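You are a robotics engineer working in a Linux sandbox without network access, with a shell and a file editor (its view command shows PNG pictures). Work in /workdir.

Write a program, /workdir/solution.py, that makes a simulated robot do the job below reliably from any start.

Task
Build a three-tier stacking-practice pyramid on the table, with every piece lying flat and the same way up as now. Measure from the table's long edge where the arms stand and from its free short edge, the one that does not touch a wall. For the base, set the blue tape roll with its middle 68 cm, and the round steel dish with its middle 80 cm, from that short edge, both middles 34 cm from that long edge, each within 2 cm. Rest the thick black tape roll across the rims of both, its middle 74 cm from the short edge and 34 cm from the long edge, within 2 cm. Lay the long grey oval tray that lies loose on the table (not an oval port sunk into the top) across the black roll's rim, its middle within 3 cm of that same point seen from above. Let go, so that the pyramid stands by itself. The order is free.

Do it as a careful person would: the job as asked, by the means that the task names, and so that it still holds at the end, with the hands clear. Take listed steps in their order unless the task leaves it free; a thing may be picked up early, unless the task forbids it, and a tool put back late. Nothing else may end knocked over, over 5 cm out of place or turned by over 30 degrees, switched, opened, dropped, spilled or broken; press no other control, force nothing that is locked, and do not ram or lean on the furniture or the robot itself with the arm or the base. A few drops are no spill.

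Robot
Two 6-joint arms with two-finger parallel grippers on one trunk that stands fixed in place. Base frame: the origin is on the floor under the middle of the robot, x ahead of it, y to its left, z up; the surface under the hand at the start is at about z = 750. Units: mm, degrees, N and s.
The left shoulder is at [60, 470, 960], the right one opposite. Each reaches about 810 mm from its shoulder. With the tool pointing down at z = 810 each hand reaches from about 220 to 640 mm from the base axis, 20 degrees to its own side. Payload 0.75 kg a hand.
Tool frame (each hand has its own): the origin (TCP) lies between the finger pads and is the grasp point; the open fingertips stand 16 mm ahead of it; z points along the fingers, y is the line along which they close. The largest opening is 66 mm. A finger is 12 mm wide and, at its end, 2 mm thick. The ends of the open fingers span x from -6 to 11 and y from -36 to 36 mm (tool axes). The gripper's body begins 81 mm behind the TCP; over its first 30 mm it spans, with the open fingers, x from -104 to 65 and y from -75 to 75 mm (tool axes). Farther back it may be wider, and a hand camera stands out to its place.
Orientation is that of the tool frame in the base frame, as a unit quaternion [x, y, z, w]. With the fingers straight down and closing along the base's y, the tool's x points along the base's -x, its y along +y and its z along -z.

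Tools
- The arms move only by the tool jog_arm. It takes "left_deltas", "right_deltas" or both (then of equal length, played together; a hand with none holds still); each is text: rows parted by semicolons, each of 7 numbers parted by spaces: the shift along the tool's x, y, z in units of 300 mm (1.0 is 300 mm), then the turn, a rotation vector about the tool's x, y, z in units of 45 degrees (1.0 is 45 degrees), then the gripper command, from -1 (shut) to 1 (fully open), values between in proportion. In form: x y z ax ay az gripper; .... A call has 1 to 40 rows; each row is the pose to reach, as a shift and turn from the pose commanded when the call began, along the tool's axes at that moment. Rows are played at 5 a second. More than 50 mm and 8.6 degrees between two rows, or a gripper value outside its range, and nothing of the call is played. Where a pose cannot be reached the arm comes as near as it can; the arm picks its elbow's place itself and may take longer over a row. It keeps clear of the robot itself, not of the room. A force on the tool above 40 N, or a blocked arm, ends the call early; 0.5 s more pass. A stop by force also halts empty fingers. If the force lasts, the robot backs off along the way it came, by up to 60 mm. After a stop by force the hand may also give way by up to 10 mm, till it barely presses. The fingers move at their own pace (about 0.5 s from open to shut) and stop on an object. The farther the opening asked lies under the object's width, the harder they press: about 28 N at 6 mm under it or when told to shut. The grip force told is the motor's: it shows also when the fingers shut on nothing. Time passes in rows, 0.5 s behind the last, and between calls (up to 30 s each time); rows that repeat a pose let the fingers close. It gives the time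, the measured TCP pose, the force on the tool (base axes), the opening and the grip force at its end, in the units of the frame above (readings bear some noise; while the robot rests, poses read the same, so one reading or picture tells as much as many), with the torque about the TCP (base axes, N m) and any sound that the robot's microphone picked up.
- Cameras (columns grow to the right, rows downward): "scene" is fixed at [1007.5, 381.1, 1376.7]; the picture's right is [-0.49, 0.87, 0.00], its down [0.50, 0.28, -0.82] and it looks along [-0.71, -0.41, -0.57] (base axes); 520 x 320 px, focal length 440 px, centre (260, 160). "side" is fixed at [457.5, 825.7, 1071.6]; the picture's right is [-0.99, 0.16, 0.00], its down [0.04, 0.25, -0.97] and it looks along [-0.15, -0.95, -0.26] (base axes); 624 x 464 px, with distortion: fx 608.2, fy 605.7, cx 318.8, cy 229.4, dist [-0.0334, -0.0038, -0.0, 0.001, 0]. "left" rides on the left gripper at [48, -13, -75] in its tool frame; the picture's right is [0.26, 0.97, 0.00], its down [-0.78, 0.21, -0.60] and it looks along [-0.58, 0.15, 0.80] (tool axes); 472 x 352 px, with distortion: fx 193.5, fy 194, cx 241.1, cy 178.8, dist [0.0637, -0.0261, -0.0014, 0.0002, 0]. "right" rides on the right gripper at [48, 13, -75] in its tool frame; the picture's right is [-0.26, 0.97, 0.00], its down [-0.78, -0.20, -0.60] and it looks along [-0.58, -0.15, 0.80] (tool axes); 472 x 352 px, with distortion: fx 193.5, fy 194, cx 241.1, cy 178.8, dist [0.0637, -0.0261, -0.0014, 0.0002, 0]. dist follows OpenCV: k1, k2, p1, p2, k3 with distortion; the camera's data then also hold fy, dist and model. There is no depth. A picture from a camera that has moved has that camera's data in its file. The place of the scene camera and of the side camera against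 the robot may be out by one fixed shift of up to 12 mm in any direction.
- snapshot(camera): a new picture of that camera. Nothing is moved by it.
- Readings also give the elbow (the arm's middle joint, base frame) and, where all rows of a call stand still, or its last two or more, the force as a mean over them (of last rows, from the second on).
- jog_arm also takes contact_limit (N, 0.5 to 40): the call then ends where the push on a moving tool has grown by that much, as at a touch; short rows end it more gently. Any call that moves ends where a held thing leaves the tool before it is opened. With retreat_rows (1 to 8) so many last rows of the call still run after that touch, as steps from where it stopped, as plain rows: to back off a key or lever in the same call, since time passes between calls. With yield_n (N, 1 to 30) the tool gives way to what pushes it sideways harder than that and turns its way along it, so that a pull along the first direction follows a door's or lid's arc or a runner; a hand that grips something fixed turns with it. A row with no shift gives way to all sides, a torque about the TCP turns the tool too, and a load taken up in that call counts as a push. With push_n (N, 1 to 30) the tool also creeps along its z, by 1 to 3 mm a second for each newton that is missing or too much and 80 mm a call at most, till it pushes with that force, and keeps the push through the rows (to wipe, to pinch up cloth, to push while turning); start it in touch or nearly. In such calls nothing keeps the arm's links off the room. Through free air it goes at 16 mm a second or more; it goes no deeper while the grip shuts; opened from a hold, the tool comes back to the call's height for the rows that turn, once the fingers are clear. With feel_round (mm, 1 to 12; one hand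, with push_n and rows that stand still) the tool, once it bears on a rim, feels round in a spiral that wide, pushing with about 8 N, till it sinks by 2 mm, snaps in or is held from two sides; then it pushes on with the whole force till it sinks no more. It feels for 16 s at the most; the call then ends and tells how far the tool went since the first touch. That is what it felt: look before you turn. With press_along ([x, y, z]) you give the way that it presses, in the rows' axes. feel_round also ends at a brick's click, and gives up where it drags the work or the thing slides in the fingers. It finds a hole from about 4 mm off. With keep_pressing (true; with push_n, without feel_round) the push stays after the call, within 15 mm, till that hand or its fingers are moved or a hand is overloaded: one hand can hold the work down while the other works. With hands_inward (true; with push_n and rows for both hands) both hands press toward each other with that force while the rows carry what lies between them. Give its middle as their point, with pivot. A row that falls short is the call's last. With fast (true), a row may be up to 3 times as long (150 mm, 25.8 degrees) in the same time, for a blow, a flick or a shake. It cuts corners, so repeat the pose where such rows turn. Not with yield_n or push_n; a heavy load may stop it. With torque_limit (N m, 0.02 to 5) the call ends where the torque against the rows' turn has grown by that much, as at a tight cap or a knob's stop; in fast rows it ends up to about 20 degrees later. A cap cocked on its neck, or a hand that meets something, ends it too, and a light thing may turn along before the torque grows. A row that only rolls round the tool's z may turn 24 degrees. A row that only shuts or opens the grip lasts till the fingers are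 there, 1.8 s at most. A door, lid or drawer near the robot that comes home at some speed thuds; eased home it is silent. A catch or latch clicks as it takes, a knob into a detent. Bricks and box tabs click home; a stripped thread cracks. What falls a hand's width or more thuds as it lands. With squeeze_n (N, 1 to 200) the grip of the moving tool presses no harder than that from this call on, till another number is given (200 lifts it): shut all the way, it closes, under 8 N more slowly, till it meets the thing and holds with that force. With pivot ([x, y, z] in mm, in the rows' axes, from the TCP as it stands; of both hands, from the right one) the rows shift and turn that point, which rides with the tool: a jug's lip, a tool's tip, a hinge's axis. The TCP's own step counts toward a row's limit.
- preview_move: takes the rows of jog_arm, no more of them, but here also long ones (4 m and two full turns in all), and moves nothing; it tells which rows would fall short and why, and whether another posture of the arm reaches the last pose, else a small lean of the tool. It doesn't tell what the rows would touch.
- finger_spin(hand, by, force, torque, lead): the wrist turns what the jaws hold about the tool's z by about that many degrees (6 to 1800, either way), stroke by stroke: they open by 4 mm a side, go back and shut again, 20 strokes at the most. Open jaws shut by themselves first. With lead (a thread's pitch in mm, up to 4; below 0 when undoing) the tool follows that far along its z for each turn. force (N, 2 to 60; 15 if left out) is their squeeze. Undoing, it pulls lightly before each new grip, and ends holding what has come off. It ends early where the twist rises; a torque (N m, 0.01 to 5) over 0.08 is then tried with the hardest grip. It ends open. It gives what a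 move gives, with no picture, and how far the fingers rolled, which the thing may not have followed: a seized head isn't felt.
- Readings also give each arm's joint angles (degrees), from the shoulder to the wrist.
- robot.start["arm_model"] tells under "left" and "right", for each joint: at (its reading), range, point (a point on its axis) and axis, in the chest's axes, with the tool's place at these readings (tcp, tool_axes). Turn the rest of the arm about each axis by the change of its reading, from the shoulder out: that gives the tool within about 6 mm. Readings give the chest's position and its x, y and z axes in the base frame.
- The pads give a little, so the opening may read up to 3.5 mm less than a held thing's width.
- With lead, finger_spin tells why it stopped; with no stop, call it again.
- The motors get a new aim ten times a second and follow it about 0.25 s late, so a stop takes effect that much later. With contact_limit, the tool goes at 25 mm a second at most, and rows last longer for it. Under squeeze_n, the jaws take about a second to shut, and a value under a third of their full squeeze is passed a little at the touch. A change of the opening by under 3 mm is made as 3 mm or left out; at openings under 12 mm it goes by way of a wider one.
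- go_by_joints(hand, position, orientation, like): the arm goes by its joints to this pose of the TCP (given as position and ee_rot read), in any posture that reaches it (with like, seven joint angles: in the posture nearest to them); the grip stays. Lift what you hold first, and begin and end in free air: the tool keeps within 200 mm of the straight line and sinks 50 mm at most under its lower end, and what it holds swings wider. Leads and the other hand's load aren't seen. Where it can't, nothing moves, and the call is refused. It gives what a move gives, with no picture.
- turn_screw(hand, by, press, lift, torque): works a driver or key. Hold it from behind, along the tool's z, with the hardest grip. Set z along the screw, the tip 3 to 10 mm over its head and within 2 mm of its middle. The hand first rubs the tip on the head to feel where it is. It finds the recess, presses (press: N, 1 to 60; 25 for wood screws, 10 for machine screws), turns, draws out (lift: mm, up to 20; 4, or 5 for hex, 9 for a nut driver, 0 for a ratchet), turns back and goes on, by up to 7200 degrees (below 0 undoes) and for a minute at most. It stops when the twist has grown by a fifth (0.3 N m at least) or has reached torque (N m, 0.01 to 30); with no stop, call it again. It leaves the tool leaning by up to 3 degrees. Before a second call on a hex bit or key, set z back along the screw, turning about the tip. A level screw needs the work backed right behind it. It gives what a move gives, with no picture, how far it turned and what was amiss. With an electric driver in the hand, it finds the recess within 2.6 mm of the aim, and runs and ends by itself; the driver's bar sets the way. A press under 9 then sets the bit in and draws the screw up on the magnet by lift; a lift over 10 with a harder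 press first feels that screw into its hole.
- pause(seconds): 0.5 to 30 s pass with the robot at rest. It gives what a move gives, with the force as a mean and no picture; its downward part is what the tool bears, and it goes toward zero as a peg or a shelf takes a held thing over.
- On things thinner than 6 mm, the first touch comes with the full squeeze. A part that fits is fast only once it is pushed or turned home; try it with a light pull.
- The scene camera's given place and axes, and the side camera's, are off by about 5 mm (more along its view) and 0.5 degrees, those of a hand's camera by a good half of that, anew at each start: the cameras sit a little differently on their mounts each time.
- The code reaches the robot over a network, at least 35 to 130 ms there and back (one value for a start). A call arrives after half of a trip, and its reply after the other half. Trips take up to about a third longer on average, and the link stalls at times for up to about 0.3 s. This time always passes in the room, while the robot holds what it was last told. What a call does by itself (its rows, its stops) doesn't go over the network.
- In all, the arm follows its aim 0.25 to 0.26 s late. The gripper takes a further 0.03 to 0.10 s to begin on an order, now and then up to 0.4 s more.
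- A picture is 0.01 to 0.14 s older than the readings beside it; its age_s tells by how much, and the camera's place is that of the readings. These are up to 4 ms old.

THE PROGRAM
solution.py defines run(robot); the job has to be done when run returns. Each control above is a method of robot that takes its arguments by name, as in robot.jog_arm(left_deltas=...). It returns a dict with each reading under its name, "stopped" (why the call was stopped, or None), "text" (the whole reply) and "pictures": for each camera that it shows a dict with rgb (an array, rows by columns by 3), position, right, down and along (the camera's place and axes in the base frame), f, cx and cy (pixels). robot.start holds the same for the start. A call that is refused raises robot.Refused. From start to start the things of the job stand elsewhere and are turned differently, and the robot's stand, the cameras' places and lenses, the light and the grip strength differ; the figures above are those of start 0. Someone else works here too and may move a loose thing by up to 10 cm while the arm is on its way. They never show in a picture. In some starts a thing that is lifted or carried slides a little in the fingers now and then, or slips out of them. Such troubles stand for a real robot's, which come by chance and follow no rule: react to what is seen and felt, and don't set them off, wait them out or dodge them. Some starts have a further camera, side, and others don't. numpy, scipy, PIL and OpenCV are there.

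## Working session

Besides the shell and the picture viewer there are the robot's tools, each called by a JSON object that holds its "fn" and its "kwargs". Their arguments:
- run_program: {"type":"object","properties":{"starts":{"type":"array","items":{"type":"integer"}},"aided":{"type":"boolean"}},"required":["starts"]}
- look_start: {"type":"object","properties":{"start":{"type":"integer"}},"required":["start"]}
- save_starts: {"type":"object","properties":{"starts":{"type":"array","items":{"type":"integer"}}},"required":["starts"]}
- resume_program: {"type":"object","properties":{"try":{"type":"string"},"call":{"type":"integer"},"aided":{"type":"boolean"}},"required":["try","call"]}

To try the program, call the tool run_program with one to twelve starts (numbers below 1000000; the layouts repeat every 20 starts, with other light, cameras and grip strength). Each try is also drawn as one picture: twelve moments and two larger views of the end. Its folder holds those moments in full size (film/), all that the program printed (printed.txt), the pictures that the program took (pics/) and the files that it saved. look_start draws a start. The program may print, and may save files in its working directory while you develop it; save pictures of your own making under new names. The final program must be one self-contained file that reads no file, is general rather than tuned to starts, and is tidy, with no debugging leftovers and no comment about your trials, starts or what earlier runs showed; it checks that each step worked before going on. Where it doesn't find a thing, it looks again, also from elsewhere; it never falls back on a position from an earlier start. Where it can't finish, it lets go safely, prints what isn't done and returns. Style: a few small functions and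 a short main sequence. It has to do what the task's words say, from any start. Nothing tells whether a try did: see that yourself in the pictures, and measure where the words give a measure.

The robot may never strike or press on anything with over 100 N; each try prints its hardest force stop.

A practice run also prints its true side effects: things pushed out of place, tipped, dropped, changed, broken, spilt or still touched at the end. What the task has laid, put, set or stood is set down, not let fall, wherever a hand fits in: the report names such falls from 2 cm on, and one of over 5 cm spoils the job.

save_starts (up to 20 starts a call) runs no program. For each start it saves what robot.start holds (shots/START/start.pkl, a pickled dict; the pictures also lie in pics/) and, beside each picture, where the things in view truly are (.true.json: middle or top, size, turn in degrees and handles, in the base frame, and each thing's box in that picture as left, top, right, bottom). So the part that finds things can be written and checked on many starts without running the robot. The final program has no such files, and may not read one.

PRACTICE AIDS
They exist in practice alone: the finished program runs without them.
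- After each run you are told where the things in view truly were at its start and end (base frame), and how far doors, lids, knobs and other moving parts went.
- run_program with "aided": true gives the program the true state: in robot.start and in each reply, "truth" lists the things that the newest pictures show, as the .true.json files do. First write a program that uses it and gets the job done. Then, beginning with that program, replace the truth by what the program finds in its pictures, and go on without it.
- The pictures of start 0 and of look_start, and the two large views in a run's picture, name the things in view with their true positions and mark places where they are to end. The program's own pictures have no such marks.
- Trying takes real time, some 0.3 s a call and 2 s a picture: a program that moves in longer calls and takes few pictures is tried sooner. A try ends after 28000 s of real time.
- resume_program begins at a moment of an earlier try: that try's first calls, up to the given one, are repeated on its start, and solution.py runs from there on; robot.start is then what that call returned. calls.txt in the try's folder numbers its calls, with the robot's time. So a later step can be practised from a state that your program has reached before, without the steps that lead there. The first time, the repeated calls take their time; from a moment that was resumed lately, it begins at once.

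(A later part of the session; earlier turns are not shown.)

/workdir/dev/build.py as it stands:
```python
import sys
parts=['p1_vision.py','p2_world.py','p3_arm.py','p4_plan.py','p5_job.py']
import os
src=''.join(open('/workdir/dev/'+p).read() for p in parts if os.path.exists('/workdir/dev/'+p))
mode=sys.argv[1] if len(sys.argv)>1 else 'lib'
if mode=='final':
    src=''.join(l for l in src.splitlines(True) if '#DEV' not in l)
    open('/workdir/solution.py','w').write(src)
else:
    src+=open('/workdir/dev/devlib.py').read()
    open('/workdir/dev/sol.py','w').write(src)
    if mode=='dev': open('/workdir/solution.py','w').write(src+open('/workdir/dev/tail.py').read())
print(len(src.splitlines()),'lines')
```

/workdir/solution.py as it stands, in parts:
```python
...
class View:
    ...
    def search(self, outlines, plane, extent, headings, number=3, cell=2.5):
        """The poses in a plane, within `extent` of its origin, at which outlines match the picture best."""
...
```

View /workdir/runs/011_start107/film.png

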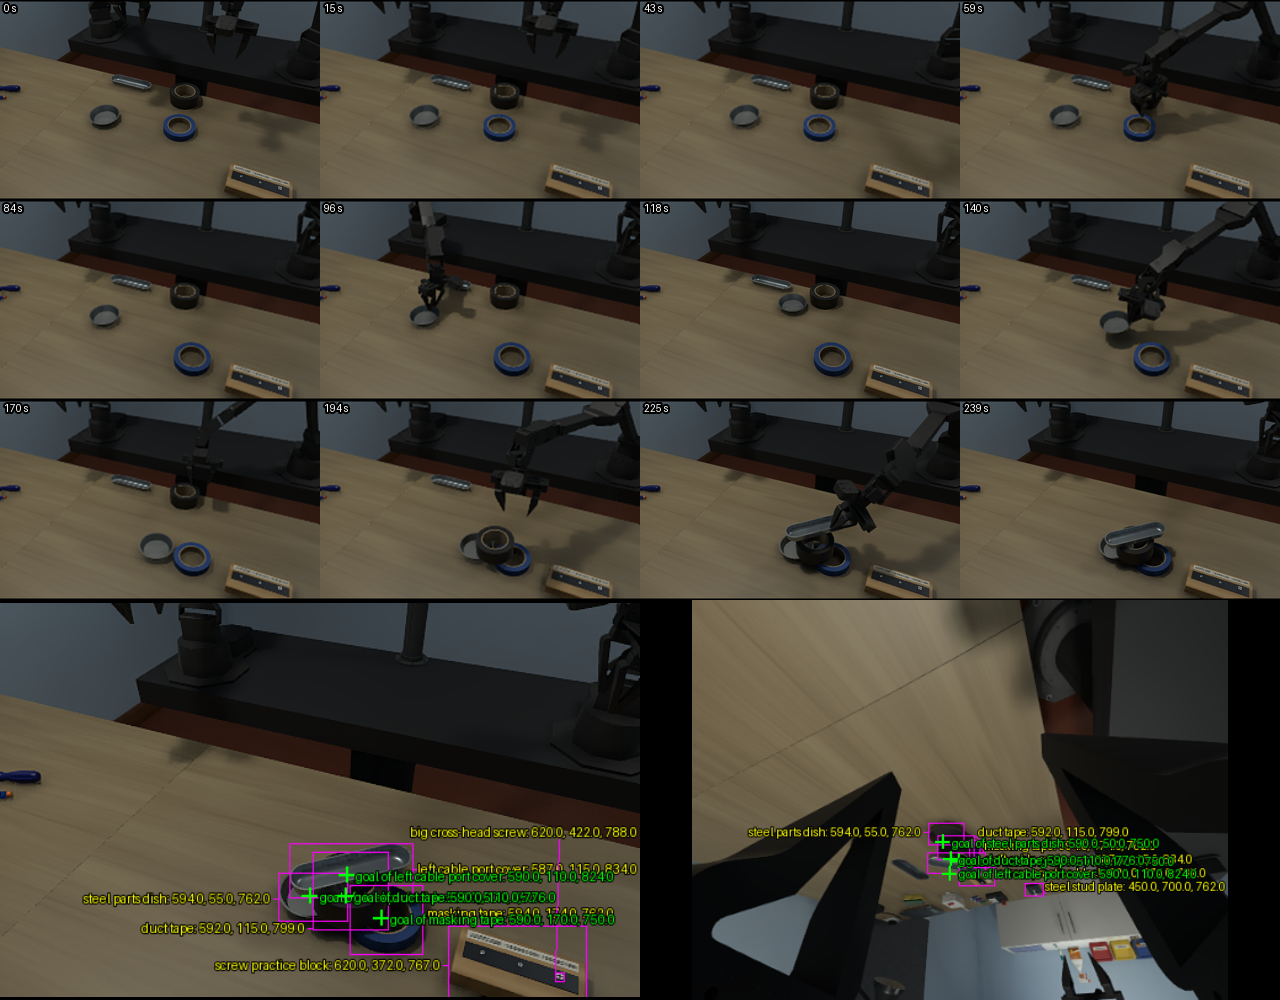

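{"fn": "run_program", "kwargs": {"starts": [200,201,202,203,204,205,206,208,3107,3111,3117,3109]}}

```text
start 200: the program ran to its end; ended at 232 s after 155 calls; force stops 0; side effects: none; picture: runs/012_start200/film.png
truly, at the start (base frame, mm): masking tape middle [402.0, 287.0, 762.0], turned -90.0 degrees; left table side top [550.0, 10.0, 750.0], turned -90.0 degrees; steel parts dish middle [479.0, -198.0, 762.0], turned -14.0 degrees; duct tape middle [328.0, 92.0, 774.0], turned 47.0 degrees; left cable port cover middle [227.0, -246.0, 761.0], turned -90.0 degrees; screw practice block middle [520.0, 406.0, 767.0], turned -90.0 degrees
truly, at the end (base frame, mm): masking tape middle [495.0, 66.0, 762.0], turned -93.0 degrees; left table side top [550.0, 10.0, 750.0], turned -90.0 degrees; steel parts dish middle [497.0, -51.0, 762.0], turned -35.0 degrees; duct tape middle [493.0, 5.0, 799.0], turned 44.0 degrees; left cable port cover middle [489.0, 8.0, 834.0], turned -150.0 degrees; right wing nut middle [350.0, 570.0, 771.0], turned -90.0 degrees; screw practice block middle [520.0, 406.0, 767.0], turned -90.0 degrees; steel stud plate middle [350.0, 600.0, 762.0], turned -90.0 degrees; left wing nut middle [350.0, 630.0, 771.0], turned -90.0 degrees; battery tester slider middle [525.0, 652.0, 778.0], slid to -0.0 (shut 0.0, open 16.0); battery tester middle [550.0, 620.0, 765.0], turned -90.0 degrees
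truly, parts that move: big cross-head screw turns from 0 (shut) to 1080 (open) degrees: 1080 at the start, 1080 to 1080 on the way, 1080 at the end; battery tester slider slides from 0 (shut) to 16 (open) mm: -0 at the start, -0 to -0 on the way, -0 at the end; test box switch turns from -9 (shut) to 9 (open) degrees: -9 at the start, -9 to -9 on the way, -9 at the end; slotted screw turns from 0 (shut) to 1080 (open) degrees: 1080 at the start, 1080 to 1080 on the way, 1080 at the end; small cross-head screw turns from 0 (shut) to 1080 (open) degrees: 1080 at the start, 1080 to 1080 on the way, 1080 at the end
Looking again: the right arm was stopped in row 5 (right hand): the held thing left the tool; the commanded pose is now the measured one.
Looking again: the oval tray is not where it was.
The pyramid stands.

start 201: the program ran to its end; ended at 257 s after 168 calls; force stops 0; side effects: none; picture: runs/012_start201/film.png
truly, at the start (base frame, mm): masking tape middle [370.0, 113.0, 762.0], turned -80.0 degrees; left table side top [500.0, 60.0, 750.0], turned -90.0 degrees; steel parts dish middle [380.0, -238.0, 762.0], turned -90.0 degrees; duct tape middle [295.0, -40.0, 774.0], turned -94.0 degrees; left cable port cover middle [271.0, -221.0, 761.0], turned -90.0 degrees; screw practice block middle [470.0, 312.0, 767.0], turned -90.0 degrees
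truly, at the end (base frame, mm): masking tape middle [444.0, 119.0, 762.0], turned -79.0 degrees; left table side top [500.0, 60.0, 750.0], turned -90.0 degrees; steel parts dish middle [443.0, -1.0, 762.0], turned -52.0 degrees; duct tape middle [442.0, 60.0, 799.0], turned -91.0 degrees; left cable port cover middle [440.0, 60.0, 834.0], turned -138.0 degrees; screw practice block middle [470.0, 312.0, 767.0], turned -90.0 degrees; right wing nut middle [300.0, 620.0, 771.0], turned -90.0 degrees; steel stud plate middle [300.0, 650.0, 762.0], turned -90.0 degrees; left wing nut middle [300.0, 680.0, 771.0], turned -90.0 degrees; battery tester middle [500.0, 670.0, 765.0], turned -90.0 degrees; battery tester slider middle [475.0, 702.0, 778.0], slid to -0.0 (shut 0.0, open 16.0)
truly, parts that move: left tray link turns from 0 (shut) to 120 (open) degrees: 120 at the start, 120 to 120 on the way, 120 at the end; big cross-head screw turns from 0 (shut) to 1080 (open) degrees: 1080 at the start, 1080 to 1080 on the way, 1080 at the end; battery tester slider slides from 0 (shut) to 16 (open) mm: -0 at the start, -0 to -0 on the way, -0 at the end; test box switch turns from -9 (shut) to 9 (open) degrees: -9 at the start, -9 to -9 on the way, -9 at the end; slotted screw turns from 0 (shut) to 1080 (open) degrees: 1080 at the start, 1080 to 1080 on the way, 1080 at the end; toolbox latch turns from 0 (shut) to 160 (open) degrees: 160 at the start, 160 to 160 on the way, 160 at the end; toolbox tray turns from 0 (shut) to 120 (open) degrees: 120 at the start, 120 to 120 on the way, 120 at the end; tester flag label turns from 0 (shut) to 170 (open) degrees: 4 at the start, 4 to 4 on the way, 4 at the end
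Looking again: the steel dish is not where it was.
Looking again: the steel dish has slipped out.
Looking again: the right arm was stopped in row 6 (right hand): the held thing left the tool; the commanded pose is now the measured one.
The pyramid stands.

start 202: the program ran to its end; ended at 195 s after 130 calls; force stops 0; side effects: none; picture: runs/012_start202/film.png
truly, at the start (base frame, mm): masking tape middle [295.0, 250.0, 762.0], turned 83.0 degrees; left table side top [600.0, 60.0, 750.0], turned -90.0 degrees; steel parts dish middle [532.0, -124.0, 762.0], turned -2.0 degrees; duct tape middle [262.0, 85.0, 774.0], turned -33.0 degrees; left cable port cover middle [235.0, -138.0, 761.0], turned -90.0 degrees; screw practice block middle [517.0, 400.0, 767.0], turned -90.0 degrees; big cross-head screw middle [517.0, 450.0, 788.0], turned to 1080.0 degrees (shut 0.0, open 1080.0)
truly, at the end (base frame, mm): masking tape middle [545.0, 122.0, 762.0], turned 114.0 degrees; left table side top [600.0, 60.0, 750.0], turned -90.0 degrees; steel parts dish middle [541.0, -1.0, 762.0], turned -7.0 degrees; duct tape middle [541.0, 61.0, 799.0], turned -32.0 degrees; left cable port cover middle [543.0, 61.0, 834.0], turned -30.0 degrees; big cross-head screw middle [517.0, 450.0, 788.0], turned to 1080.0 degrees (shut 0.0, open 1080.0); screw practice block middle [517.0, 400.0, 767.0], turned -90.0 degrees; right wing nut middle [400.0, 620.0, 771.0], turned -90.0 degrees; steel stud plate middle [400.0, 650.0, 762.0], turned -90.0 degrees
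truly, parts that move: big cross-head screw turns from 0 (shut) to 1080 (open) degrees: 1080 at the start, 1080 to 1080 on the way, 1080 at the end; battery tester slider slides from 0 (shut) to 16 (open) mm: -0 at the start, -0 to -0 on the way, -0 at the end; slotted screw turns from 0 (shut) to 1080 (open) degrees: 1080 at the start, 1080 to 1080 on the way, 1080 at the end; small cross-head screw turns from 0 (shut) to 1080 (open) degrees: 1080 at the start, 1080 to 1080 on the way, 1080 at the end
The pyramid stands.

start 203: the program ran to its end; ended at 188 s after 129 calls; force stops 0; side effects: none; picture: runs/012_start203/film.png
truly, at the start (base frame, mm): masking tape middle [385.0, 272.0, 762.0], turned -102.0 degrees; left table side top [550.0, 10.0, 750.0], turned -90.0 degrees; steel parts dish middle [430.0, -130.0, 762.0], turned -90.0 degrees; duct tape middle [331.0, 108.0, 774.0], turned -178.0 degrees; left cable port cover middle [219.0, -22.0, 761.0], turned -90.0 degrees; slotted screw middle [520.0, 370.0, 787.0], turned to 1080.0 degrees (shut 0.0, open 1080.0); small cross-head screw middle [520.0, 420.0, 787.0], turned to 1080.0 degrees (shut 0.0, open 1080.0); screw practice block middle [520.0, 420.0, 767.0], turned -90.0 degrees; big cross-head screw middle [520.0, 470.0, 788.0], turned to 1080.0 degrees (shut 0.0, open 1080.0); right wing nut middle [350.0, 570.0, 771.0], turned -90.0 degrees
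truly, at the end (base frame, mm): masking tape middle [489.0, 73.0, 762.0], turned -103.0 degrees; left table side top [550.0, 10.0, 750.0], turned -90.0 degrees; steel parts dish middle [488.0, -47.0, 762.0], turned -84.0 degrees; duct tape middle [490.0, 14.0, 799.0], turned 167.0 degrees; left cable port cover middle [490.0, 15.0, 834.0], turned -1.0 degrees; slotted screw middle [520.0, 370.0, 787.0], turned to 1080.0 degrees (shut 0.0, open 1080.0); small cross-head screw middle [520.0, 420.0, 787.0], turned to 1080.0 degrees (shut 0.0, open 1080.0); big cross-head screw middle [520.0, 470.0, 788.0], turned to 1080.0 degrees (shut 0.0, open 1080.0); screw practice block middle [520.0, 420.0, 767.0], turned -90.0 degrees; steel stud plate middle [350.0, 600.0, 762.0], turned -90.0 degrees; battery tester slider middle [525.0, 652.0, 778.0], slid to -0.0 (shut 0.0, open 16.0); battery tester middle [550.0, 620.0, 765.0], turned -90.0 degrees
truly, parts that move: slotted screw turns from 0 (shut) to 1080 (open) degrees: 1080 at the start, 1080 to 1080 on the way, 1080 at the end; small cross-head screw turns from 0 (shut) to 1080 (open) degrees: 1080 at the start, 1080 to 1080 on the way, 1080 at the end; big cross-head screw turns from 0 (shut) to 1080 (open) degrees: 1080 at the start, 1080 to 1080 on the way, 1080 at the end; battery tester slider slides from 0 (shut) to 16 (open) mm: -0 at the start, -0 to -0 on the way, -0 at the end; test box switch turns from -9 (shut) to 9 (open) degrees: -9 at the start, -9 to -9 on the way, -9 at the end
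The pyramid stands.

start 204: the program ran to its end; ended at 192 s after 126 calls; force stops 0; side effects: none; picture: runs/012_start204/film.png
truly, at the start (base frame, mm): masking tape middle [296.0, 228.0, 762.0], turned -95.0 degrees; left table side top [550.0, 10.0, 750.0], turned -90.0 degrees; steel parts dish middle [377.0, -200.0, 762.0], turned -90.0 degrees; duct tape middle [292.0, -46.0, 774.0], turned -4.0 degrees; left cable port cover middle [235.0, -261.0, 761.0], turned -90.0 degrees; screw practice block middle [467.0, 350.0, 767.0], turned -90.0 degrees; big cross-head screw middle [467.0, 400.0, 788.0], turned to 1080.0 degrees (shut 0.0, open 1080.0); right wing nut middle [350.0, 570.0, 771.0], turned -90.0 degrees
truly, at the end (base frame, mm): masking tape middle [488.0, 71.0, 762.0], turned -108.0 degrees; left table side top [550.0, 10.0, 750.0], turned -90.0 degrees; steel parts dish middle [488.0, -47.0, 762.0], turned -83.0 degrees; duct tape middle [489.0, 13.0, 799.0], turned -4.0 degrees; left cable port cover middle [493.0, 9.0, 834.0], turned -155.0 degrees; big cross-head screw middle [467.0, 400.0, 788.0], turned to 1080.0 degrees (shut 0.0, open 1080.0); screw practice block middle [467.0, 350.0, 767.0], turned -90.0 degrees; steel stud plate middle [350.0, 600.0, 762.0], turned -90.0 degrees; battery tester slider middle [525.0, 653.0, 778.0], slid to -0.0 (shut 0.0, open 16.0); battery tester middle [550.0, 620.0, 765.0], turned -90.0 degrees
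truly, parts that move: big cross-head screw turns from 0 (shut) to 1080 (open) degrees: 1080 at the start, 1080 to 1080 on the way, 1080 at the end; battery tester slider slides from 0 (shut) to 16 (open) mm: -0 at the start, -0 to -0 on the way, -0 at the end; slotted screw turns from 0 (shut) to 1080 (open) degrees: 1080 at the start, 1080 to 1080 on the way, 1080 at the end; small cross-head screw turns from 0 (shut) to 1080 (open) degrees: 1080 at the start, 1080 to 1080 on the way, 1080 at the end
The pyramid stands.

start 205: the program ran to its end; ended at 207 s after 139 calls; force stops 0; side effects: none; picture: runs/012_start205/film.png
truly, at the start (base frame, mm): masking tape middle [260.0, 240.0, 762.0], turned -90.0 degrees; left table side top [550.0, 60.0, 750.0], turned -90.0 degrees; steel parts dish middle [418.0, -134.0, 762.0], turned 75.0 degrees; duct tape middle [245.0, 51.0, 774.0], turned -107.0 degrees; left cable port cover middle [281.0, -208.0, 761.0], turned -90.0 degrees; screw practice block middle [410.0, 400.0, 767.0], turned -90.0 degrees; big cross-head screw middle [410.0, 450.0, 788.0], turned to 1080.0 degrees (shut 0.0, open 1080.0)
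truly, at the end (base frame, mm): masking tape middle [493.0, 124.0, 762.0], turned -88.0 degrees; left table side top [550.0, 60.0, 750.0], turned -90.0 degrees; steel parts dish middle [492.0, 2.0, 762.0], turned 61.0 degrees; duct tape middle [494.0, 66.0, 799.0], turned -63.0 degrees; left cable port cover middle [493.0, 61.0, 834.0], turned -151.0 degrees; screw practice block middle [410.0, 400.0, 767.0], turned -90.0 degrees; right wing nut middle [350.0, 620.0, 771.0], turned -90.0 degrees; steel stud plate middle [350.0, 650.0, 762.0], turned -90.0 degrees; left wing nut middle [350.0, 680.0, 771.0], turned -90.0 degrees
truly, parts that move: big cross-head screw turns from 0 (shut) to 1080 (open) degrees: 1080 at the start, 1080 to 1080 on the way, 1080 at the end; slotted screw turns from 0 (shut) to 1080 (open) degrees: 1080 at the start, 1080 to 1080 on the way, 1080 at the end; small cross-head screw turns from 0 (shut) to 1080 (open) degrees: 1080 at the start, 1080 to 1080 on the way, 1080 at the end; battery tester slider slides from 0 (shut) to 16 (open) mm: -0 at the start, -0 to -0 on the way, -0 at the end
Looking again: the fingers did not get round the oval tray.
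The pyramid stands.

start 206: the program ran to its end; ended at 223 s after 145 calls; force stops 0; side effects: none; picture: runs/012_start206/film.png
truly, at the start (base frame, mm): masking tape middle [370.0, 268.0, 762.0], turned -90.0 degrees; left table side top [550.0, 10.0, 750.0], turned -90.0 degrees; steel parts dish middle [532.0, -66.0, 762.0], turned 76.0 degrees; duct tape middle [276.0, 108.0, 774.0], turned 5.0 degrees; left cable port cover middle [218.0, -70.0, 761.0], turned -90.0 degrees; slotted screw middle [520.0, 378.0, 787.0], turned to 1080.0 degrees (shut 0.0, open 1080.0); small cross-head screw middle [520.0, 428.0, 787.0], turned to 1080.0 degrees (shut 0.0, open 1080.0); screw practice block middle [520.0, 428.0, 767.0], turned -90.0 degrees
truly, at the end (base frame, mm): masking tape middle [493.0, 73.0, 762.0], turned -89.0 degrees; left table side top [550.0, 10.0, 750.0], turned -90.0 degrees; steel parts dish middle [494.0, -46.0, 762.0], turned 77.0 degrees; duct tape middle [489.0, 13.0, 799.0], turned 3.0 degrees; left cable port cover middle [496.0, 17.0, 834.0], turned -13.0 degrees; slotted screw middle [520.0, 378.0, 787.0], turned to 1080.0 degrees (shut 0.0, open 1080.0); small cross-head screw middle [520.0, 428.0, 787.0], turned to 1080.0 degrees (shut 0.0, open 1080.0); big cross-head screw middle [520.0, 478.0, 788.0], turned to 1080.0 degrees (shut 0.0, open 1080.0); screw practice block middle [520.0, 428.0, 767.0], turned -90.0 degrees; steel stud plate middle [350.0, 600.0, 762.0], turned -90.0 degrees; battery tester slider middle [525.0, 652.0, 778.0], slid to -0.0 (shut 0.0, open 16.0); battery tester middle [550.0, 620.0, 765.0], turned -90.0 degrees
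truly, parts that move: slotted screw turns from 0 (shut) to 1080 (open) degrees: 1080 at the start, 1080 to 1080 on the way, 1080 at the end; small cross-head screw turns from 0 (shut) to 1080 (open) degrees: 1080 at the start, 1080 to 1080 on the way, 1080 at the end; big cross-head screw turns from 0 (shut) to 1080 (open) degrees: 1080 at the start, 1080 to 1080 on the way, 1080 at the end; battery tester slider slides from 0 (shut) to 16 (open) mm: -0 at the start, -0 to -0 on the way, -0 at the end; test box switch turns from -9 (shut) to 9 (open) degrees: -9 at the start, -9 to -9 on the way, -9 at the end
The pyramid stands.

start 208: the program ran to its end; ended at 195 s after 132 calls; force stops 0; side effects: none; picture: runs/012_start208/film.png
truly, at the start (base frame, mm): masking tape middle [440.0, 127.0, 762.0], turned 87.0 degrees; left table side top [550.0, 10.0, 750.0], turned -90.0 degrees; steel parts dish middle [488.0, -191.0, 762.0], turned -178.0 degrees; duct tape middle [326.0, -24.0, 774.0], turned 175.0 degrees; left cable port cover middle [388.0, -236.0, 761.0], turned -90.0 degrees; slotted screw middle [520.0, 261.0, 787.0], turned to 1080.0 degrees (shut 0.0, open 1080.0); small cross-head screw middle [520.0, 311.0, 787.0], turned to 1080.0 degrees (shut 0.0, open 1080.0); screw practice block middle [520.0, 311.0, 767.0], turned -90.0 degrees
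truly, at the end (base frame, mm): masking tape middle [494.0, 72.0, 762.0], turned 103.0 degrees; left table side top [550.0, 10.0, 750.0], turned -90.0 degrees; steel parts dish middle [496.0, -48.0, 762.0], turned 167.0 degrees; duct tape middle [491.0, 11.0, 799.0], turned 174.0 degrees; left cable port cover middle [494.0, 10.0, 834.0], turned -108.0 degrees; big cross-head screw middle [520.0, 361.0, 788.0], turned to 1080.0 degrees (shut 0.0, open 1080.0); small cross-head screw middle [520.0, 311.0, 787.0], turned to 1080.0 degrees (shut 0.0, open 1080.0); slotted screw middle [520.0, 261.0, 787.0], turned to 1080.0 degrees (shut 0.0, open 1080.0); screw practice block middle [520.0, 311.0, 767.0], turned -90.0 degrees; steel stud plate middle [350.0, 600.0, 762.0], turned -90.0 degrees; battery tester slider middle [525.0, 652.0, 778.0], slid to -0.0 (shut 0.0, open 16.0); battery tester middle [550.0, 620.0, 765.0], turned -90.0 degrees
truly, parts that move: slotted screw turns from 0 (shut) to 1080 (open) degrees: 1080 at the start, 1080 to 1080 on the way, 1080 at the end; small cross-head screw turns from 0 (shut) to 1080 (open) degrees: 1080 at the start, 1080 to 1080 on the way, 1080 at the end; big cross-head screw turns from 0 (shut) to 1080 (open) degrees: 1080 at the start, 1080 to 1080 on the way, 1080 at the end; battery tester slider slides from 0 (shut) to 16 (open) mm: -0 at the start, -0 to -0 on the way, -0 at the end; test box switch turns from -9 (shut) to 9 (open) degrees: -9 at the start, -9 to -9 on the way, -9 at the end
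The pyramid stands.

start 3107: the program ran to its end; ended at 235 s after 158 calls; force stops 0; side effects: none; picture: runs/012_start3107/film.png
truly, at the start (base frame, mm): masking tape middle [480.0, 93.0, 762.0], turned -13.0 degrees; left table side top [650.0, 110.0, 750.0], turned -90.0 degrees; steel parts dish middle [530.0, -178.0, 762.0], turned -90.0 degrees; duct tape middle [314.0, 57.0, 774.0], turned 11.0 degrees; left cable port cover middle [303.0, -189.0, 761.0], turned -90.0 degrees; slotted screw middle [620.0, 322.0, 787.0], turned to 1080.0 degrees (shut 0.0, open 1080.0)
truly, at the end (base frame, mm): masking tape middle [592.0, 175.0, 762.0], turned -13.0 degrees; left table side top [650.0, 110.0, 750.0], turned -90.0 degrees; steel parts dish middle [596.0, 52.0, 762.0], turned -50.0 degrees; duct tape middle [590.0, 116.0, 799.0], turned 12.0 degrees; left cable port cover middle [587.0, 113.0, 834.0], turned -49.0 degrees; small cross-head screw middle [620.0, 372.0, 787.0], turned to 1080.0 degrees (shut 0.0, open 1080.0); big cross-head screw middle [620.0, 422.0, 788.0], turned to 1080.0 degrees (shut 0.0, open 1080.0); slotted screw middle [620.0, 322.0, 787.0], turned to 1080.0 degrees (shut 0.0, open 1080.0); screw practice block middle [620.0, 372.0, 767.0], turned -90.0 degrees
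truly, parts that move: slotted screw turns from 0 (shut) to 1080 (open) degrees: 1080 at the start, 1080 to 1080 on the way, 1080 at the end; small cross-head screw turns from 0 (shut) to 1080 (open) degrees: 1080 at the start, 1080 to 1080 on the way, 1080 at the end; big cross-head screw turns from 0 (shut) to 1080 (open) degrees: 1080 at the start, 1080 to 1080 on the way, 1080 at the end; battery tester slider slides from 0 (shut) to 16 (open) mm: -0 at the start, -0 to -0 on the way, -0 at the end; left tray link turns from 0 (shut) to 120 (open) degrees: 120 at the start, 120 to 120 on the way, 120 at the end
The pyramid stands.

start 3111: the program ran to its end; ended at 195 s after 135 calls; force stops 0; side effects: none; picture: runs/012_start3111/film.png
truly, at the start (base frame, mm): masking tape middle [321.0, 185.0, 762.0], turned -168.0 degrees; left table side top [600.0, -40.0, 750.0], turned -90.0 degrees; steel parts dish middle [405.0, -250.0, 762.0], turned -90.0 degrees; duct tape middle [358.0, -13.0, 774.0], turned 27.0 degrees; left cable port cover middle [235.0, -258.0, 761.0], turned -90.0 degrees; slotted screw middle [495.0, 250.0, 787.0], turned to 1080.0 degrees (shut 0.0, open 1080.0); small cross-head screw middle [495.0, 300.0, 787.0], turned to 1080.0 degrees (shut 0.0, open 1080.0); screw practice block middle [495.0, 300.0, 767.0], turned -90.0 degrees; big cross-head screw middle [495.0, 350.0, 788.0], turned to 1080.0 degrees (shut 0.0, open 1080.0)
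truly, at the end (base frame, mm): masking tape middle [545.0, 18.0, 762.0], turned -164.0 degrees; left table side top [600.0, -40.0, 750.0], turned -90.0 degrees; steel parts dish middle [548.0, -93.0, 762.0], turned -91.0 degrees; duct tape middle [539.0, -32.0, 799.0], turned 27.0 degrees; left cable port cover middle [545.0, -36.0, 834.0], turned -150.0 degrees; big cross-head screw middle [495.0, 350.0, 788.0], turned to 1080.0 degrees (shut 0.0, open 1080.0); small cross-head screw middle [495.0, 300.0, 787.0], turned to 1080.0 degrees (shut 0.0, open 1080.0); slotted screw middle [495.0, 250.0, 787.0], turned to 1080.0 degrees (shut 0.0, open 1080.0); screw practice block middle [495.0, 300.0, 767.0], turned -90.0 degrees; steel stud plate middle [400.0, 550.0, 762.0], turned -90.0 degrees; battery tester slider middle [575.0, 602.0, 778.0], slid to -0.0 (shut 0.0, open 16.0); battery tester middle [600.0, 570.0, 765.0], turned -90.0 degrees
truly, parts that move: slotted screw turns from 0 (shut) to 1080 (open) degrees: 1080 at the start, 1080 to 1080 on the way, 1080 at the end; small cross-head screw turns from 0 (shut) to 1080 (open) degrees: 1080 at the start, 1080 to 1080 on the way, 1080 at the end; big cross-head screw turns from 0 (shut) to 1080 (open) degrees: 1080 at the start, 1080 to 1080 on the way, 1080 at the end; battery tester slider slides from 0 (shut) to 16 (open) mm: -0 at the start, -0 to -0 on the way, -0 at the end
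The pyramid stands.

start 3117: the program ran to its end; ended at 208 s after 145 calls; force stops 0; side effects: none; picture: runs/012_start3117/film.png
truly, at the start (base frame, mm): masking tape middle [373.0, 154.0, 762.0], turned -13.0 degrees; left table side top [600.0, -40.0, 750.0], turned -90.0 degrees; steel parts dish middle [425.0, -250.0, 762.0], turned -90.0 degrees; duct tape middle [368.0, -106.0, 774.0], turned -116.0 degrees; left cable port cover middle [230.0, -268.0, 761.0], turned -90.0 degrees; screw practice block middle [515.0, 300.0, 767.0], turned -90.0 degrees
truly, at the end (base frame, mm): masking tape middle [539.0, 23.0, 762.0], turned -14.0 degrees; left table side top [600.0, -40.0, 750.0], turned -90.0 degrees; steel parts dish middle [537.0, -101.0, 762.0], turned -89.0 degrees; duct tape middle [543.0, -37.0, 799.0], turned -123.0 degrees; left cable port cover middle [544.0, -43.0, 834.0], turned -155.0 degrees; right wing nut middle [400.0, 520.0, 771.0], turned -90.0 degrees; steel stud plate middle [400.0, 550.0, 762.0], turned -90.0 degrees; left wing nut middle [400.0, 580.0, 771.0], turned -90.0 degrees; screw practice block middle [515.0, 300.0, 767.0], turned -90.0 degrees; battery tester slider middle [575.0, 602.0, 778.0], slid to -0.0 (shut 0.0, open 16.0); battery tester middle [600.0, 570.0, 765.0], turned -90.0 degrees
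truly, parts that move: big cross-head screw turns from 0 (shut) to 1080 (open) degrees: 1080 at the start, 1080 to 1080 on the way, 1080 at the end; battery tester slider slides from 0 (shut) to 16 (open) mm: -0 at the start, -0 to -0 on the way, -0 at the end; slotted screw turns from 0 (shut) to 1080 (open) degrees: 1080 at the start, 1080 to 1080 on the way, 1080 at the end; small cross-head screw turns from 0 (shut) to 1080 (open) degrees: 1080 at the start, 1080 to 1080 on the way, 1080 at the end
Looking again: the right arm was stopped in row 1 (right hand): the held thing left the tool; the commanded pose is now the measured one.
The pyramid stands.

start 3109: the program ran to its end; ended at 204 s after 139 calls; force stops 0; side effects: none; picture: runs/012_start3109/film.png
truly, at the start (base frame, mm): masking tape middle [267.0, 324.0, 762.0], turned 177.0 degrees; left table side top [600.0, 60.0, 750.0], turned -90.0 degrees; steel parts dish middle [384.0, -150.0, 762.0], turned -90.0 degrees; duct tape middle [330.0, 63.0, 774.0], turned -13.0 degrees; left cable port cover middle [256.0, -229.0, 761.0], turned -90.0 degrees; screw practice block middle [474.0, 400.0, 767.0], turned -90.0 degrees; big cross-head screw middle [474.0, 450.0, 788.0], turned to 1080.0 degrees (shut 0.0, open 1080.0)
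truly, at the end (base frame, mm): masking tape middle [545.0, 124.0, 762.0], turned -150.0 degrees; left table side top [600.0, 60.0, 750.0], turned -90.0 degrees; steel parts dish middle [541.0, 3.0, 762.0], turned -103.0 degrees; duct tape middle [541.0, 59.0, 799.0], turned -13.0 degrees; left cable port cover middle [542.0, 63.0, 834.0], turned -138.0 degrees; big cross-head screw middle [474.0, 450.0, 788.0], turned to 1080.0 degrees (shut 0.0, open 1080.0); screw practice block middle [474.0, 400.0, 767.0], turned -90.0 degrees; steel stud plate middle [400.0, 650.0, 762.0], turned -90.0 degrees
truly, parts that move: big cross-head screw turns from 0 (shut) to 1080 (open) degrees: 1080 at the start, 1080 to 1080 on the way, 1080 at the end; battery tester slider slides from 0 (shut) to 16 (open) mm: -0 at the start, -0 to -0 on the way, -0 at the end; slotted screw turns from 0 (shut) to 1080 (open) degrees: 1080 at the start, 1080 to 1080 on the way, 1080 at the end; small cross-head screw turns from 0 (shut) to 1080 (open) degrees: 1080 at the start, 1080 to 1080 on the way, 1080 at the end
Looking again: the black tape roll is not where it was.
The pyramid stands.
```

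```bash
cd /workdir/runs; ls 012_start201 012_start201/pics | head -130 | tr '\n' ' '; echo; cat 012_start201/calls.txt | awk '{printf "%s:%s%s ",$1,$2,substr($4,1,1)}'; echo; grep -c . 012_start201/calls.txt; grep -v 'jog_arm$\|snapshot$' 012_start*/calls.txt | head
```

```text
012_start201: calls.txt film film.png pics printed.txt solution.py  012_start201/pics: 000_left.json 000_left.png 000_right.json 000_right.png 000_scene.json 000_scene.png 000_side.json 000_side.png 001_scene.json 001_scene.png 003_right.json 003_right.png 006_right.json 006_right.png 008_right.json 008_right.png 011_right.json 011_right.png 013_left.json 013_left.png 016_left.json 016_left.png 018_left.json 018_left.png 021_left.json 021_left.png 023_left.json 023_left.png 026_left.json 026_left.png 028_left.json 028_left.png 031_left.json 031_left.png 035_scene.json 035_scene.png 037_left.json 037_left.png 040_left.json 040_left.png 043_left.json 043_left.png 047_left.json 047_left.png 049_scene.json 049_scene.png 050_left.json 050_left.png 056_left.json 056_left.png 059_scene.json 059_scene.png 061_right.json 061_right.png 064_right.json 064_right.png 068_right.json 068_right.png 071_scene.json 071_scene.png 073_right.json 073_right.png 076_right.json 076_right.png 079_right.json 079_right.png 086_right.json 086_right.png 089_scene.json 089_scene.png 091_right.json 091_right.png 094_right.json 094_right.png 098_right.json 098_right.png 102_right.json 102_right.png 109_right.json 109_right.png 111_scene.json 111_scene.png 114_right.json 114_right.png 117_right.json 117_right.png 121_right.json 121_right.png 124_right.json 124_right.png 132_scene.json 132_scene.png 133_right.json 133_right.png 138_right.json 138_right.png 141_scene.json 141_scene.png 143_left.json 143_left.png 145_left.json 145_left.png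 150_left.json 150_left.png 154_left.json 154_left.png 159_scene.json 159_scene.png 160_left.json 160_left.png 165_left.json 165_left.png 168_scene.json 168_scene.png 170_right.json 170_right.png 172_right.json 172_right.png 175_right.json 175_right.png 179_right.json 
1:0.1s 2:2.7j 3:3.0s 4:7.6j 5:7.7s 6:11.8j 7:11.9s 8:15.4j 9:15.5s 10:17.4j 11:17.6s 12:21.9j 13:22.0s 14:25.9j 15:26.0s 16:29.5j 17:29.6s 18:33.5j 19:33.7s 20:37.4j 21:37.5s 22:40.8j 23:41.0s 24:43.0j 25:43.2s 26:49.0j 27:52.6j 28:52.7s 29:57.6j 30:57.7s 31:59.8j 32:59.9s 33:61.4j 34:62.9j 35:63.0s 36:64.7j 37:66.3j 38:66.5s 39:68.6j 40:68.7s 41:68.9s 42:70.8j 43:72.7j 44:74.1j 45:76.1j 46:76.3s 47:80.8j 48:80.9s 49:85.5j 50:85.7s 51:87.8j 52:87.9s 53:89.2j 54:90.7j 55:92.5j 56:92.7s 57:97.0j 58:97.1s 59:101.0j 60:101.1s 61:103.2j 62:103.3s 63:104.8j 64:106.2j 65:106.4s 66:108.0j 67:109.5j 68:111.0j 69:112.5j 70:114.2j 71:114.3s 72:117.8j 73:117.9s 74:123.2j 75:123.3s 76:125.4j 77:125.5s 78:127.0j 79:128.4j 80:129.7j 81:129.8s 82:131.5j 83:133.0j 84:133.3s 85:134.8j 86:137.1j 87:138.6j 88:140.0j 89:141.6j 90:141.8s 91:146.5j 92:146.7s 93:152.9j 94:153.7j 95:153.9s 96:156.0j 97:156.2s 98:157.7j 99:159.1j 100:160.4j 101:160.5s 102:162.0j 103:163.5j 104:163.8s 105:165.3j 106:167.0j 107:168.7j 108:169.9j 109:171.2j 110:172.8j 111:173.0s 112:173.2s 113:174.9j 114:176.3j 115:177.8j 116:180.0j 117:180.2s 118:185.1j 119:185.3s 120:191.4j 121:191.6s 122:193.5j 123:193.6s 124:195.2j 125:196.9j 126:198.1j 127:198.3s 128:200.0j 129:201.5j 130:202.7j 131:203.1s 132:204.9j 133:206.8j 134:208.7j 135:208.8s 136:209.0s 137:211.1j 138:213.3j 139:215.0j 140:216.8j 141:217.0s 142:221.4j 143:221.6s 144:224.7j 145:224.8s 146:227.1j 147:227.2s 148:228.7j 149:230.2j 150:230.4s 151:231.9j 152:233.3j 153:233.7s 154:235.9j 155:237.6j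 156:239.5j 157:241.1j 158:243.0j 159:243.1s 160:243.5s 161:245.3j 162:246.5j 163:248.0j 164:249.4j 165:251.3j 166:251.4s 167:256.7j 168:256.9s 
168
```

View /workdir/runs/012_start201/film.png

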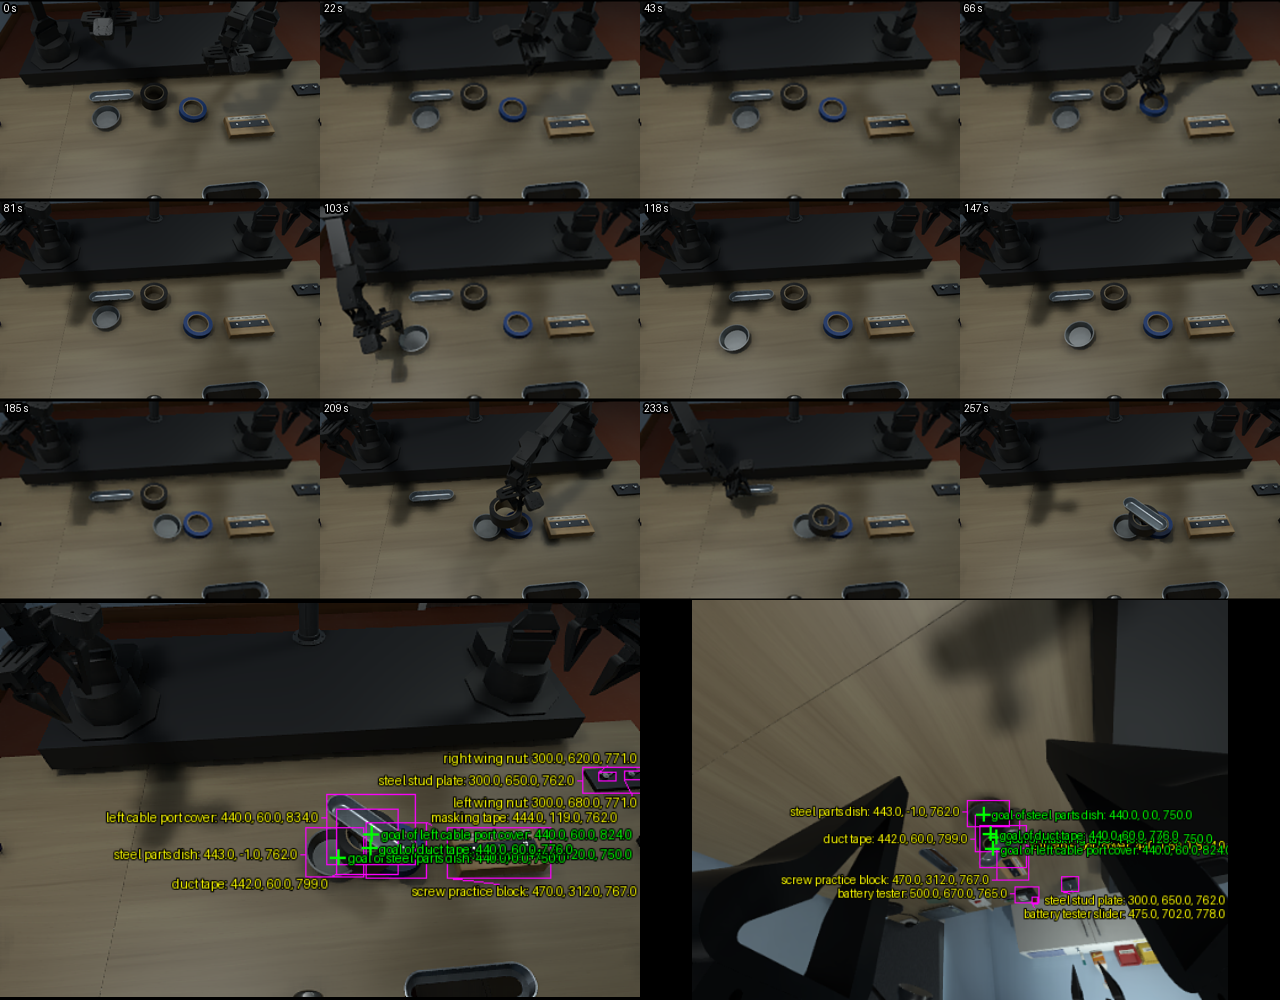

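```bash
cd /workdir/dev; cp ../solution.py final_v1.py; python - <<'E'
import glob,re,collections
d=collections.defaultdict(list)
for f in sorted(glob.glob('/workdir/runs/0*/notes.txt')):
    p=None
    for l in open(f):
        m=re.search(r'plan (\w+)',l)
        if m:p=m.group(1)
        m=re.search(r'\] shut ([\d.-]+)',l)
        if m:d[p,'shut'].append(float(m.group(1)))
        m=re.search(r'\] load .* tilt [\d.]+ ([\d.-]+)',l)
        if m:d[p,'load'].append(float(m.group(1)))
for k in sorted(d):print(k,sorted(d[k])[:14],max(d[k]))
E
python build.py dev
```

```text
('black', 'load') [17.1, 17.1, 17.2, 17.2, 17.4, 17.4, 17.5, 17.5, 17.5, 17.5, 17.8, 17.9, 17.9, 18.0] 21.4
('black', 'shut') [17.1, 17.2, 17.4, 17.4, 17.8, 17.9, 18.0, 18.0, 18.2, 18.2, 18.4, 18.5, 18.5, 18.5] 21.4
('blue', 'load') [15.1, 15.1, 15.1, 15.2, 15.2, 15.2, 15.2, 15.2, 15.2, 15.2, 15.2, 15.2, 15.2, 15.2] 17.6
('blue', 'shut') [15.1, 15.2, 15.2, 15.2, 15.2, 15.3, 15.4, 15.4, 15.4, 15.4, 15.4, 15.5, 15.5, 15.6] 17.6
('oval', 'load') [1.3, 1.3, 1.3, 1.3, 1.3, 1.3, 1.3, 1.3, 1.3, 1.3, 1.3, 1.3, 1.3, 1.3] 2.8
('oval', 'shut') [1.6, 1.6, 1.7, 1.8, 1.9, 1.9, 2.2, 2.2, 2.3, 2.3, 2.3, 2.3, 2.4, 2.4] 3.2
('steel', 'load') [1.8, 1.8, 1.9, 1.9, 1.9, 1.9, 1.9, 1.9, 1.9, 1.9, 2.0, 2.0, 2.0, 2.0] 3.3
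('steel', 'shut') [3.1, 3.1, 3.2, 3.3, 3.4, 3.4, 3.4, 3.4, 3.5, 3.5, 3.5, 3.5, 3.5, 3.6] 4.9
1104 lines
```

{"fn": "run_program", "kwargs": {"starts": [201,200,3117], "aided": true}}

```text
start 201: the program ran to its end; ended at 280 s after 176 calls; force stops 0; side effects: none; picture: runs/013_start201/film.png
truly, at the start (base frame, mm): masking tape middle [370.0, 113.0, 762.0], turned -80.0 degrees; left table side top [500.0, 60.0, 750.0], turned -90.0 degrees; steel parts dish middle [380.0, -238.0, 762.0], turned -90.0 degrees; duct tape middle [295.0, -40.0, 774.0], turned -94.0 degrees; left cable port cover middle [271.0, -221.0, 761.0], turned -90.0 degrees; screw practice block middle [470.0, 312.0, 767.0], turned -90.0 degrees
truly, at the end (base frame, mm): masking tape middle [442.0, 119.0, 762.0], turned -94.0 degrees; left table side top [500.0, 60.0, 750.0], turned -90.0 degrees; steel parts dish middle [444.0, 2.0, 762.0], turned -92.0 degrees; duct tape middle [439.0, 61.0, 799.0], turned -60.0 degrees; left cable port cover middle [438.0, 62.0, 834.0], turned -150.0 degrees; big cross-head screw middle [470.0, 362.0, 788.0], turned to 1080.0 degrees (shut 0.0, open 1080.0); screw practice block middle [470.0, 312.0, 767.0], turned -90.0 degrees; right wing nut middle [300.0, 620.0, 771.0], turned -90.0 degrees; steel stud plate middle [300.0, 650.0, 762.0], turned -90.0 degrees; left wing nut middle [300.0, 680.0, 771.0], turned -90.0 degrees; battery tester middle [500.0, 670.0, 765.0], turned -90.0 degrees; battery tester slider middle [475.0, 702.0, 778.0], slid to -0.0 (shut 0.0, open 16.0); big cross-head screwdriver middle [395.0, -725.0, 760.0], turned -72.0 degrees
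truly, parts that move: left tray link turns from 0 (shut) to 120 (open) degrees: 120 at the start, 120 to 120 on the way, 120 at the end; big cross-head screw turns from 0 (shut) to 1080 (open) degrees: 1080 at the start, 1080 to 1080 on the way, 1080 at the end; battery tester slider slides from 0 (shut) to 16 (open) mm: -0 at the start, -0 to -0 on the way, -0 at the end; test box switch turns from -9 (shut) to 9 (open) degrees: -9 at the start, -9 to -9 on the way, -9 at the end; slotted screw turns from 0 (shut) to 1080 (open) degrees: 1080 at the start, 1080 to 1080 on the way, 1080 at the end; small cross-head screw turns from 0 (shut) to 1080 (open) degrees: 1080 at the start, 1080 to 1080 on the way, 1080 at the end
Looking again: the blue tape roll is not where it was.
Looking again: the left arm was stopped in row 5 (left hand): the held thing left the tool; the commanded pose is now the measured one.
Looking again: the left arm was stopped in row 4 (left hand): the held thing left the tool; the commanded pose is now the measured one.
The pyramid stands.
calls 176 cpu 14

start 200: the program ran to its end; ended at 220 s after 145 calls; force stops 0; side effects: none; picture: runs/013_start200/film.png
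truly, at the start (base frame, mm): masking tape middle [402.0, 287.0, 762.0], turned -90.0 degrees; left table side top [550.0, 10.0, 750.0], turned -90.0 degrees; steel parts dish middle [479.0, -198.0, 762.0], turned -14.0 degrees; duct tape middle [328.0, 92.0, 774.0], turned 47.0 degrees; left cable port cover middle [227.0, -246.0, 761.0], turned -90.0 degrees; screw practice block middle [520.0, 406.0, 767.0], turned -90.0 degrees
truly, at the end (base frame, mm): masking tape middle [495.0, 72.0, 762.0], turned -91.0 degrees; left table side top [550.0, 10.0, 750.0], turned -90.0 degrees; steel parts dish middle [491.0, -46.0, 762.0], turned -13.0 degrees; duct tape middle [491.0, 8.0, 799.0], turned 43.0 degrees; left cable port cover middle [493.0, 9.0, 834.0], turned -152.0 degrees; right wing nut middle [350.0, 570.0, 771.0], turned -90.0 degrees; screw practice block middle [520.0, 406.0, 767.0], turned -90.0 degrees; steel stud plate middle [350.0, 600.0, 762.0], turned -90.0 degrees; left wing nut middle [350.0, 630.0, 771.0], turned -90.0 degrees; battery tester slider middle [525.0, 652.0, 778.0], slid to -0.0 (shut 0.0, open 16.0); battery tester middle [550.0, 620.0, 765.0], turned -90.0 degrees
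truly, parts that move: big cross-head screw turns from 0 (shut) to 1080 (open) degrees: 1080 at the start, 1080 to 1080 on the way, 1080 at the end; battery tester slider slides from 0 (shut) to 16 (open) mm: -0 at the start, -0 to -0 on the way, -0 at the end; test box switch turns from -9 (shut) to 9 (open) degrees: -9 at the start, -9 to -9 on the way, -9 at the end; slotted screw turns from 0 (shut) to 1080 (open) degrees: 1080 at the start, 1080 to 1080 on the way, 1080 at the end; small cross-head screw turns from 0 (shut) to 1080 (open) degrees: 1080 at the start, 1080 to 1080 on the way, 1080 at the end
Looking again: the left arm was stopped in row 5 (left hand): the held thing left the tool; the commanded pose is now the measured one.
The pyramid stands.
calls 145 cpu 12

start 3117: the program ran to its end; ended at 212 s after 145 calls; force stops 0; side effects: none; picture: runs/013_start3117/film.png
truly, at the start (base frame, mm): masking tape middle [373.0, 154.0, 762.0], turned -13.0 degrees; left table side top [600.0, -40.0, 750.0], turned -90.0 degrees; steel parts dish middle [425.0, -250.0, 762.0], turned -90.0 degrees; duct tape middle [368.0, -106.0, 774.0], turned -116.0 degrees; left cable port cover middle [230.0, -268.0, 761.0], turned -90.0 degrees; screw practice block middle [515.0, 300.0, 767.0], turned -90.0 degrees
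truly, at the end (base frame, mm): masking tape middle [544.0, 19.0, 762.0], turned -10.0 degrees; left table side top [600.0, -40.0, 750.0], turned -90.0 degrees; steel parts dish middle [549.0, -98.0, 762.0], turned -92.0 degrees; duct tape middle [547.0, -39.0, 799.0], turned -116.0 degrees; left cable port cover middle [545.0, -41.0, 834.0], turned -154.0 degrees; right wing nut middle [400.0, 520.0, 771.0], turned -90.0 degrees; steel stud plate middle [400.0, 550.0, 762.0], turned -90.0 degrees; left wing nut middle [400.0, 580.0, 771.0], turned -90.0 degrees; slotted screw middle [515.0, 250.0, 787.0], turned to 1080.0 degrees (shut 0.0, open 1080.0); screw practice block middle [515.0, 300.0, 767.0], turned -90.0 degrees; battery tester slider middle [575.0, 602.0, 778.0], slid to -0.0 (shut 0.0, open 16.0)
truly, parts that move: big cross-head screw turns from 0 (shut) to 1080 (open) degrees: 1080 at the start, 1080 to 1080 on the way, 1080 at the end; battery tester slider slides from 0 (shut) to 16 (open) mm: -0 at the start, -0 to -0 on the way, -0 at the end; small cross-head screw turns from 0 (shut) to 1080 (open) degrees: 1080 at the start, 1080 to 1080 on the way, 1080 at the end; slotted screw turns from 0 (shut) to 1080 (open) degrees: 1080 at the start, 1080 to 1080 on the way, 1080 at the end
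Looking again: the right arm was stopped in row 6 (right hand): the held thing left the tool; the commanded pose is now the measured one.
The pyramid stands.
calls 145 cpu 11
```

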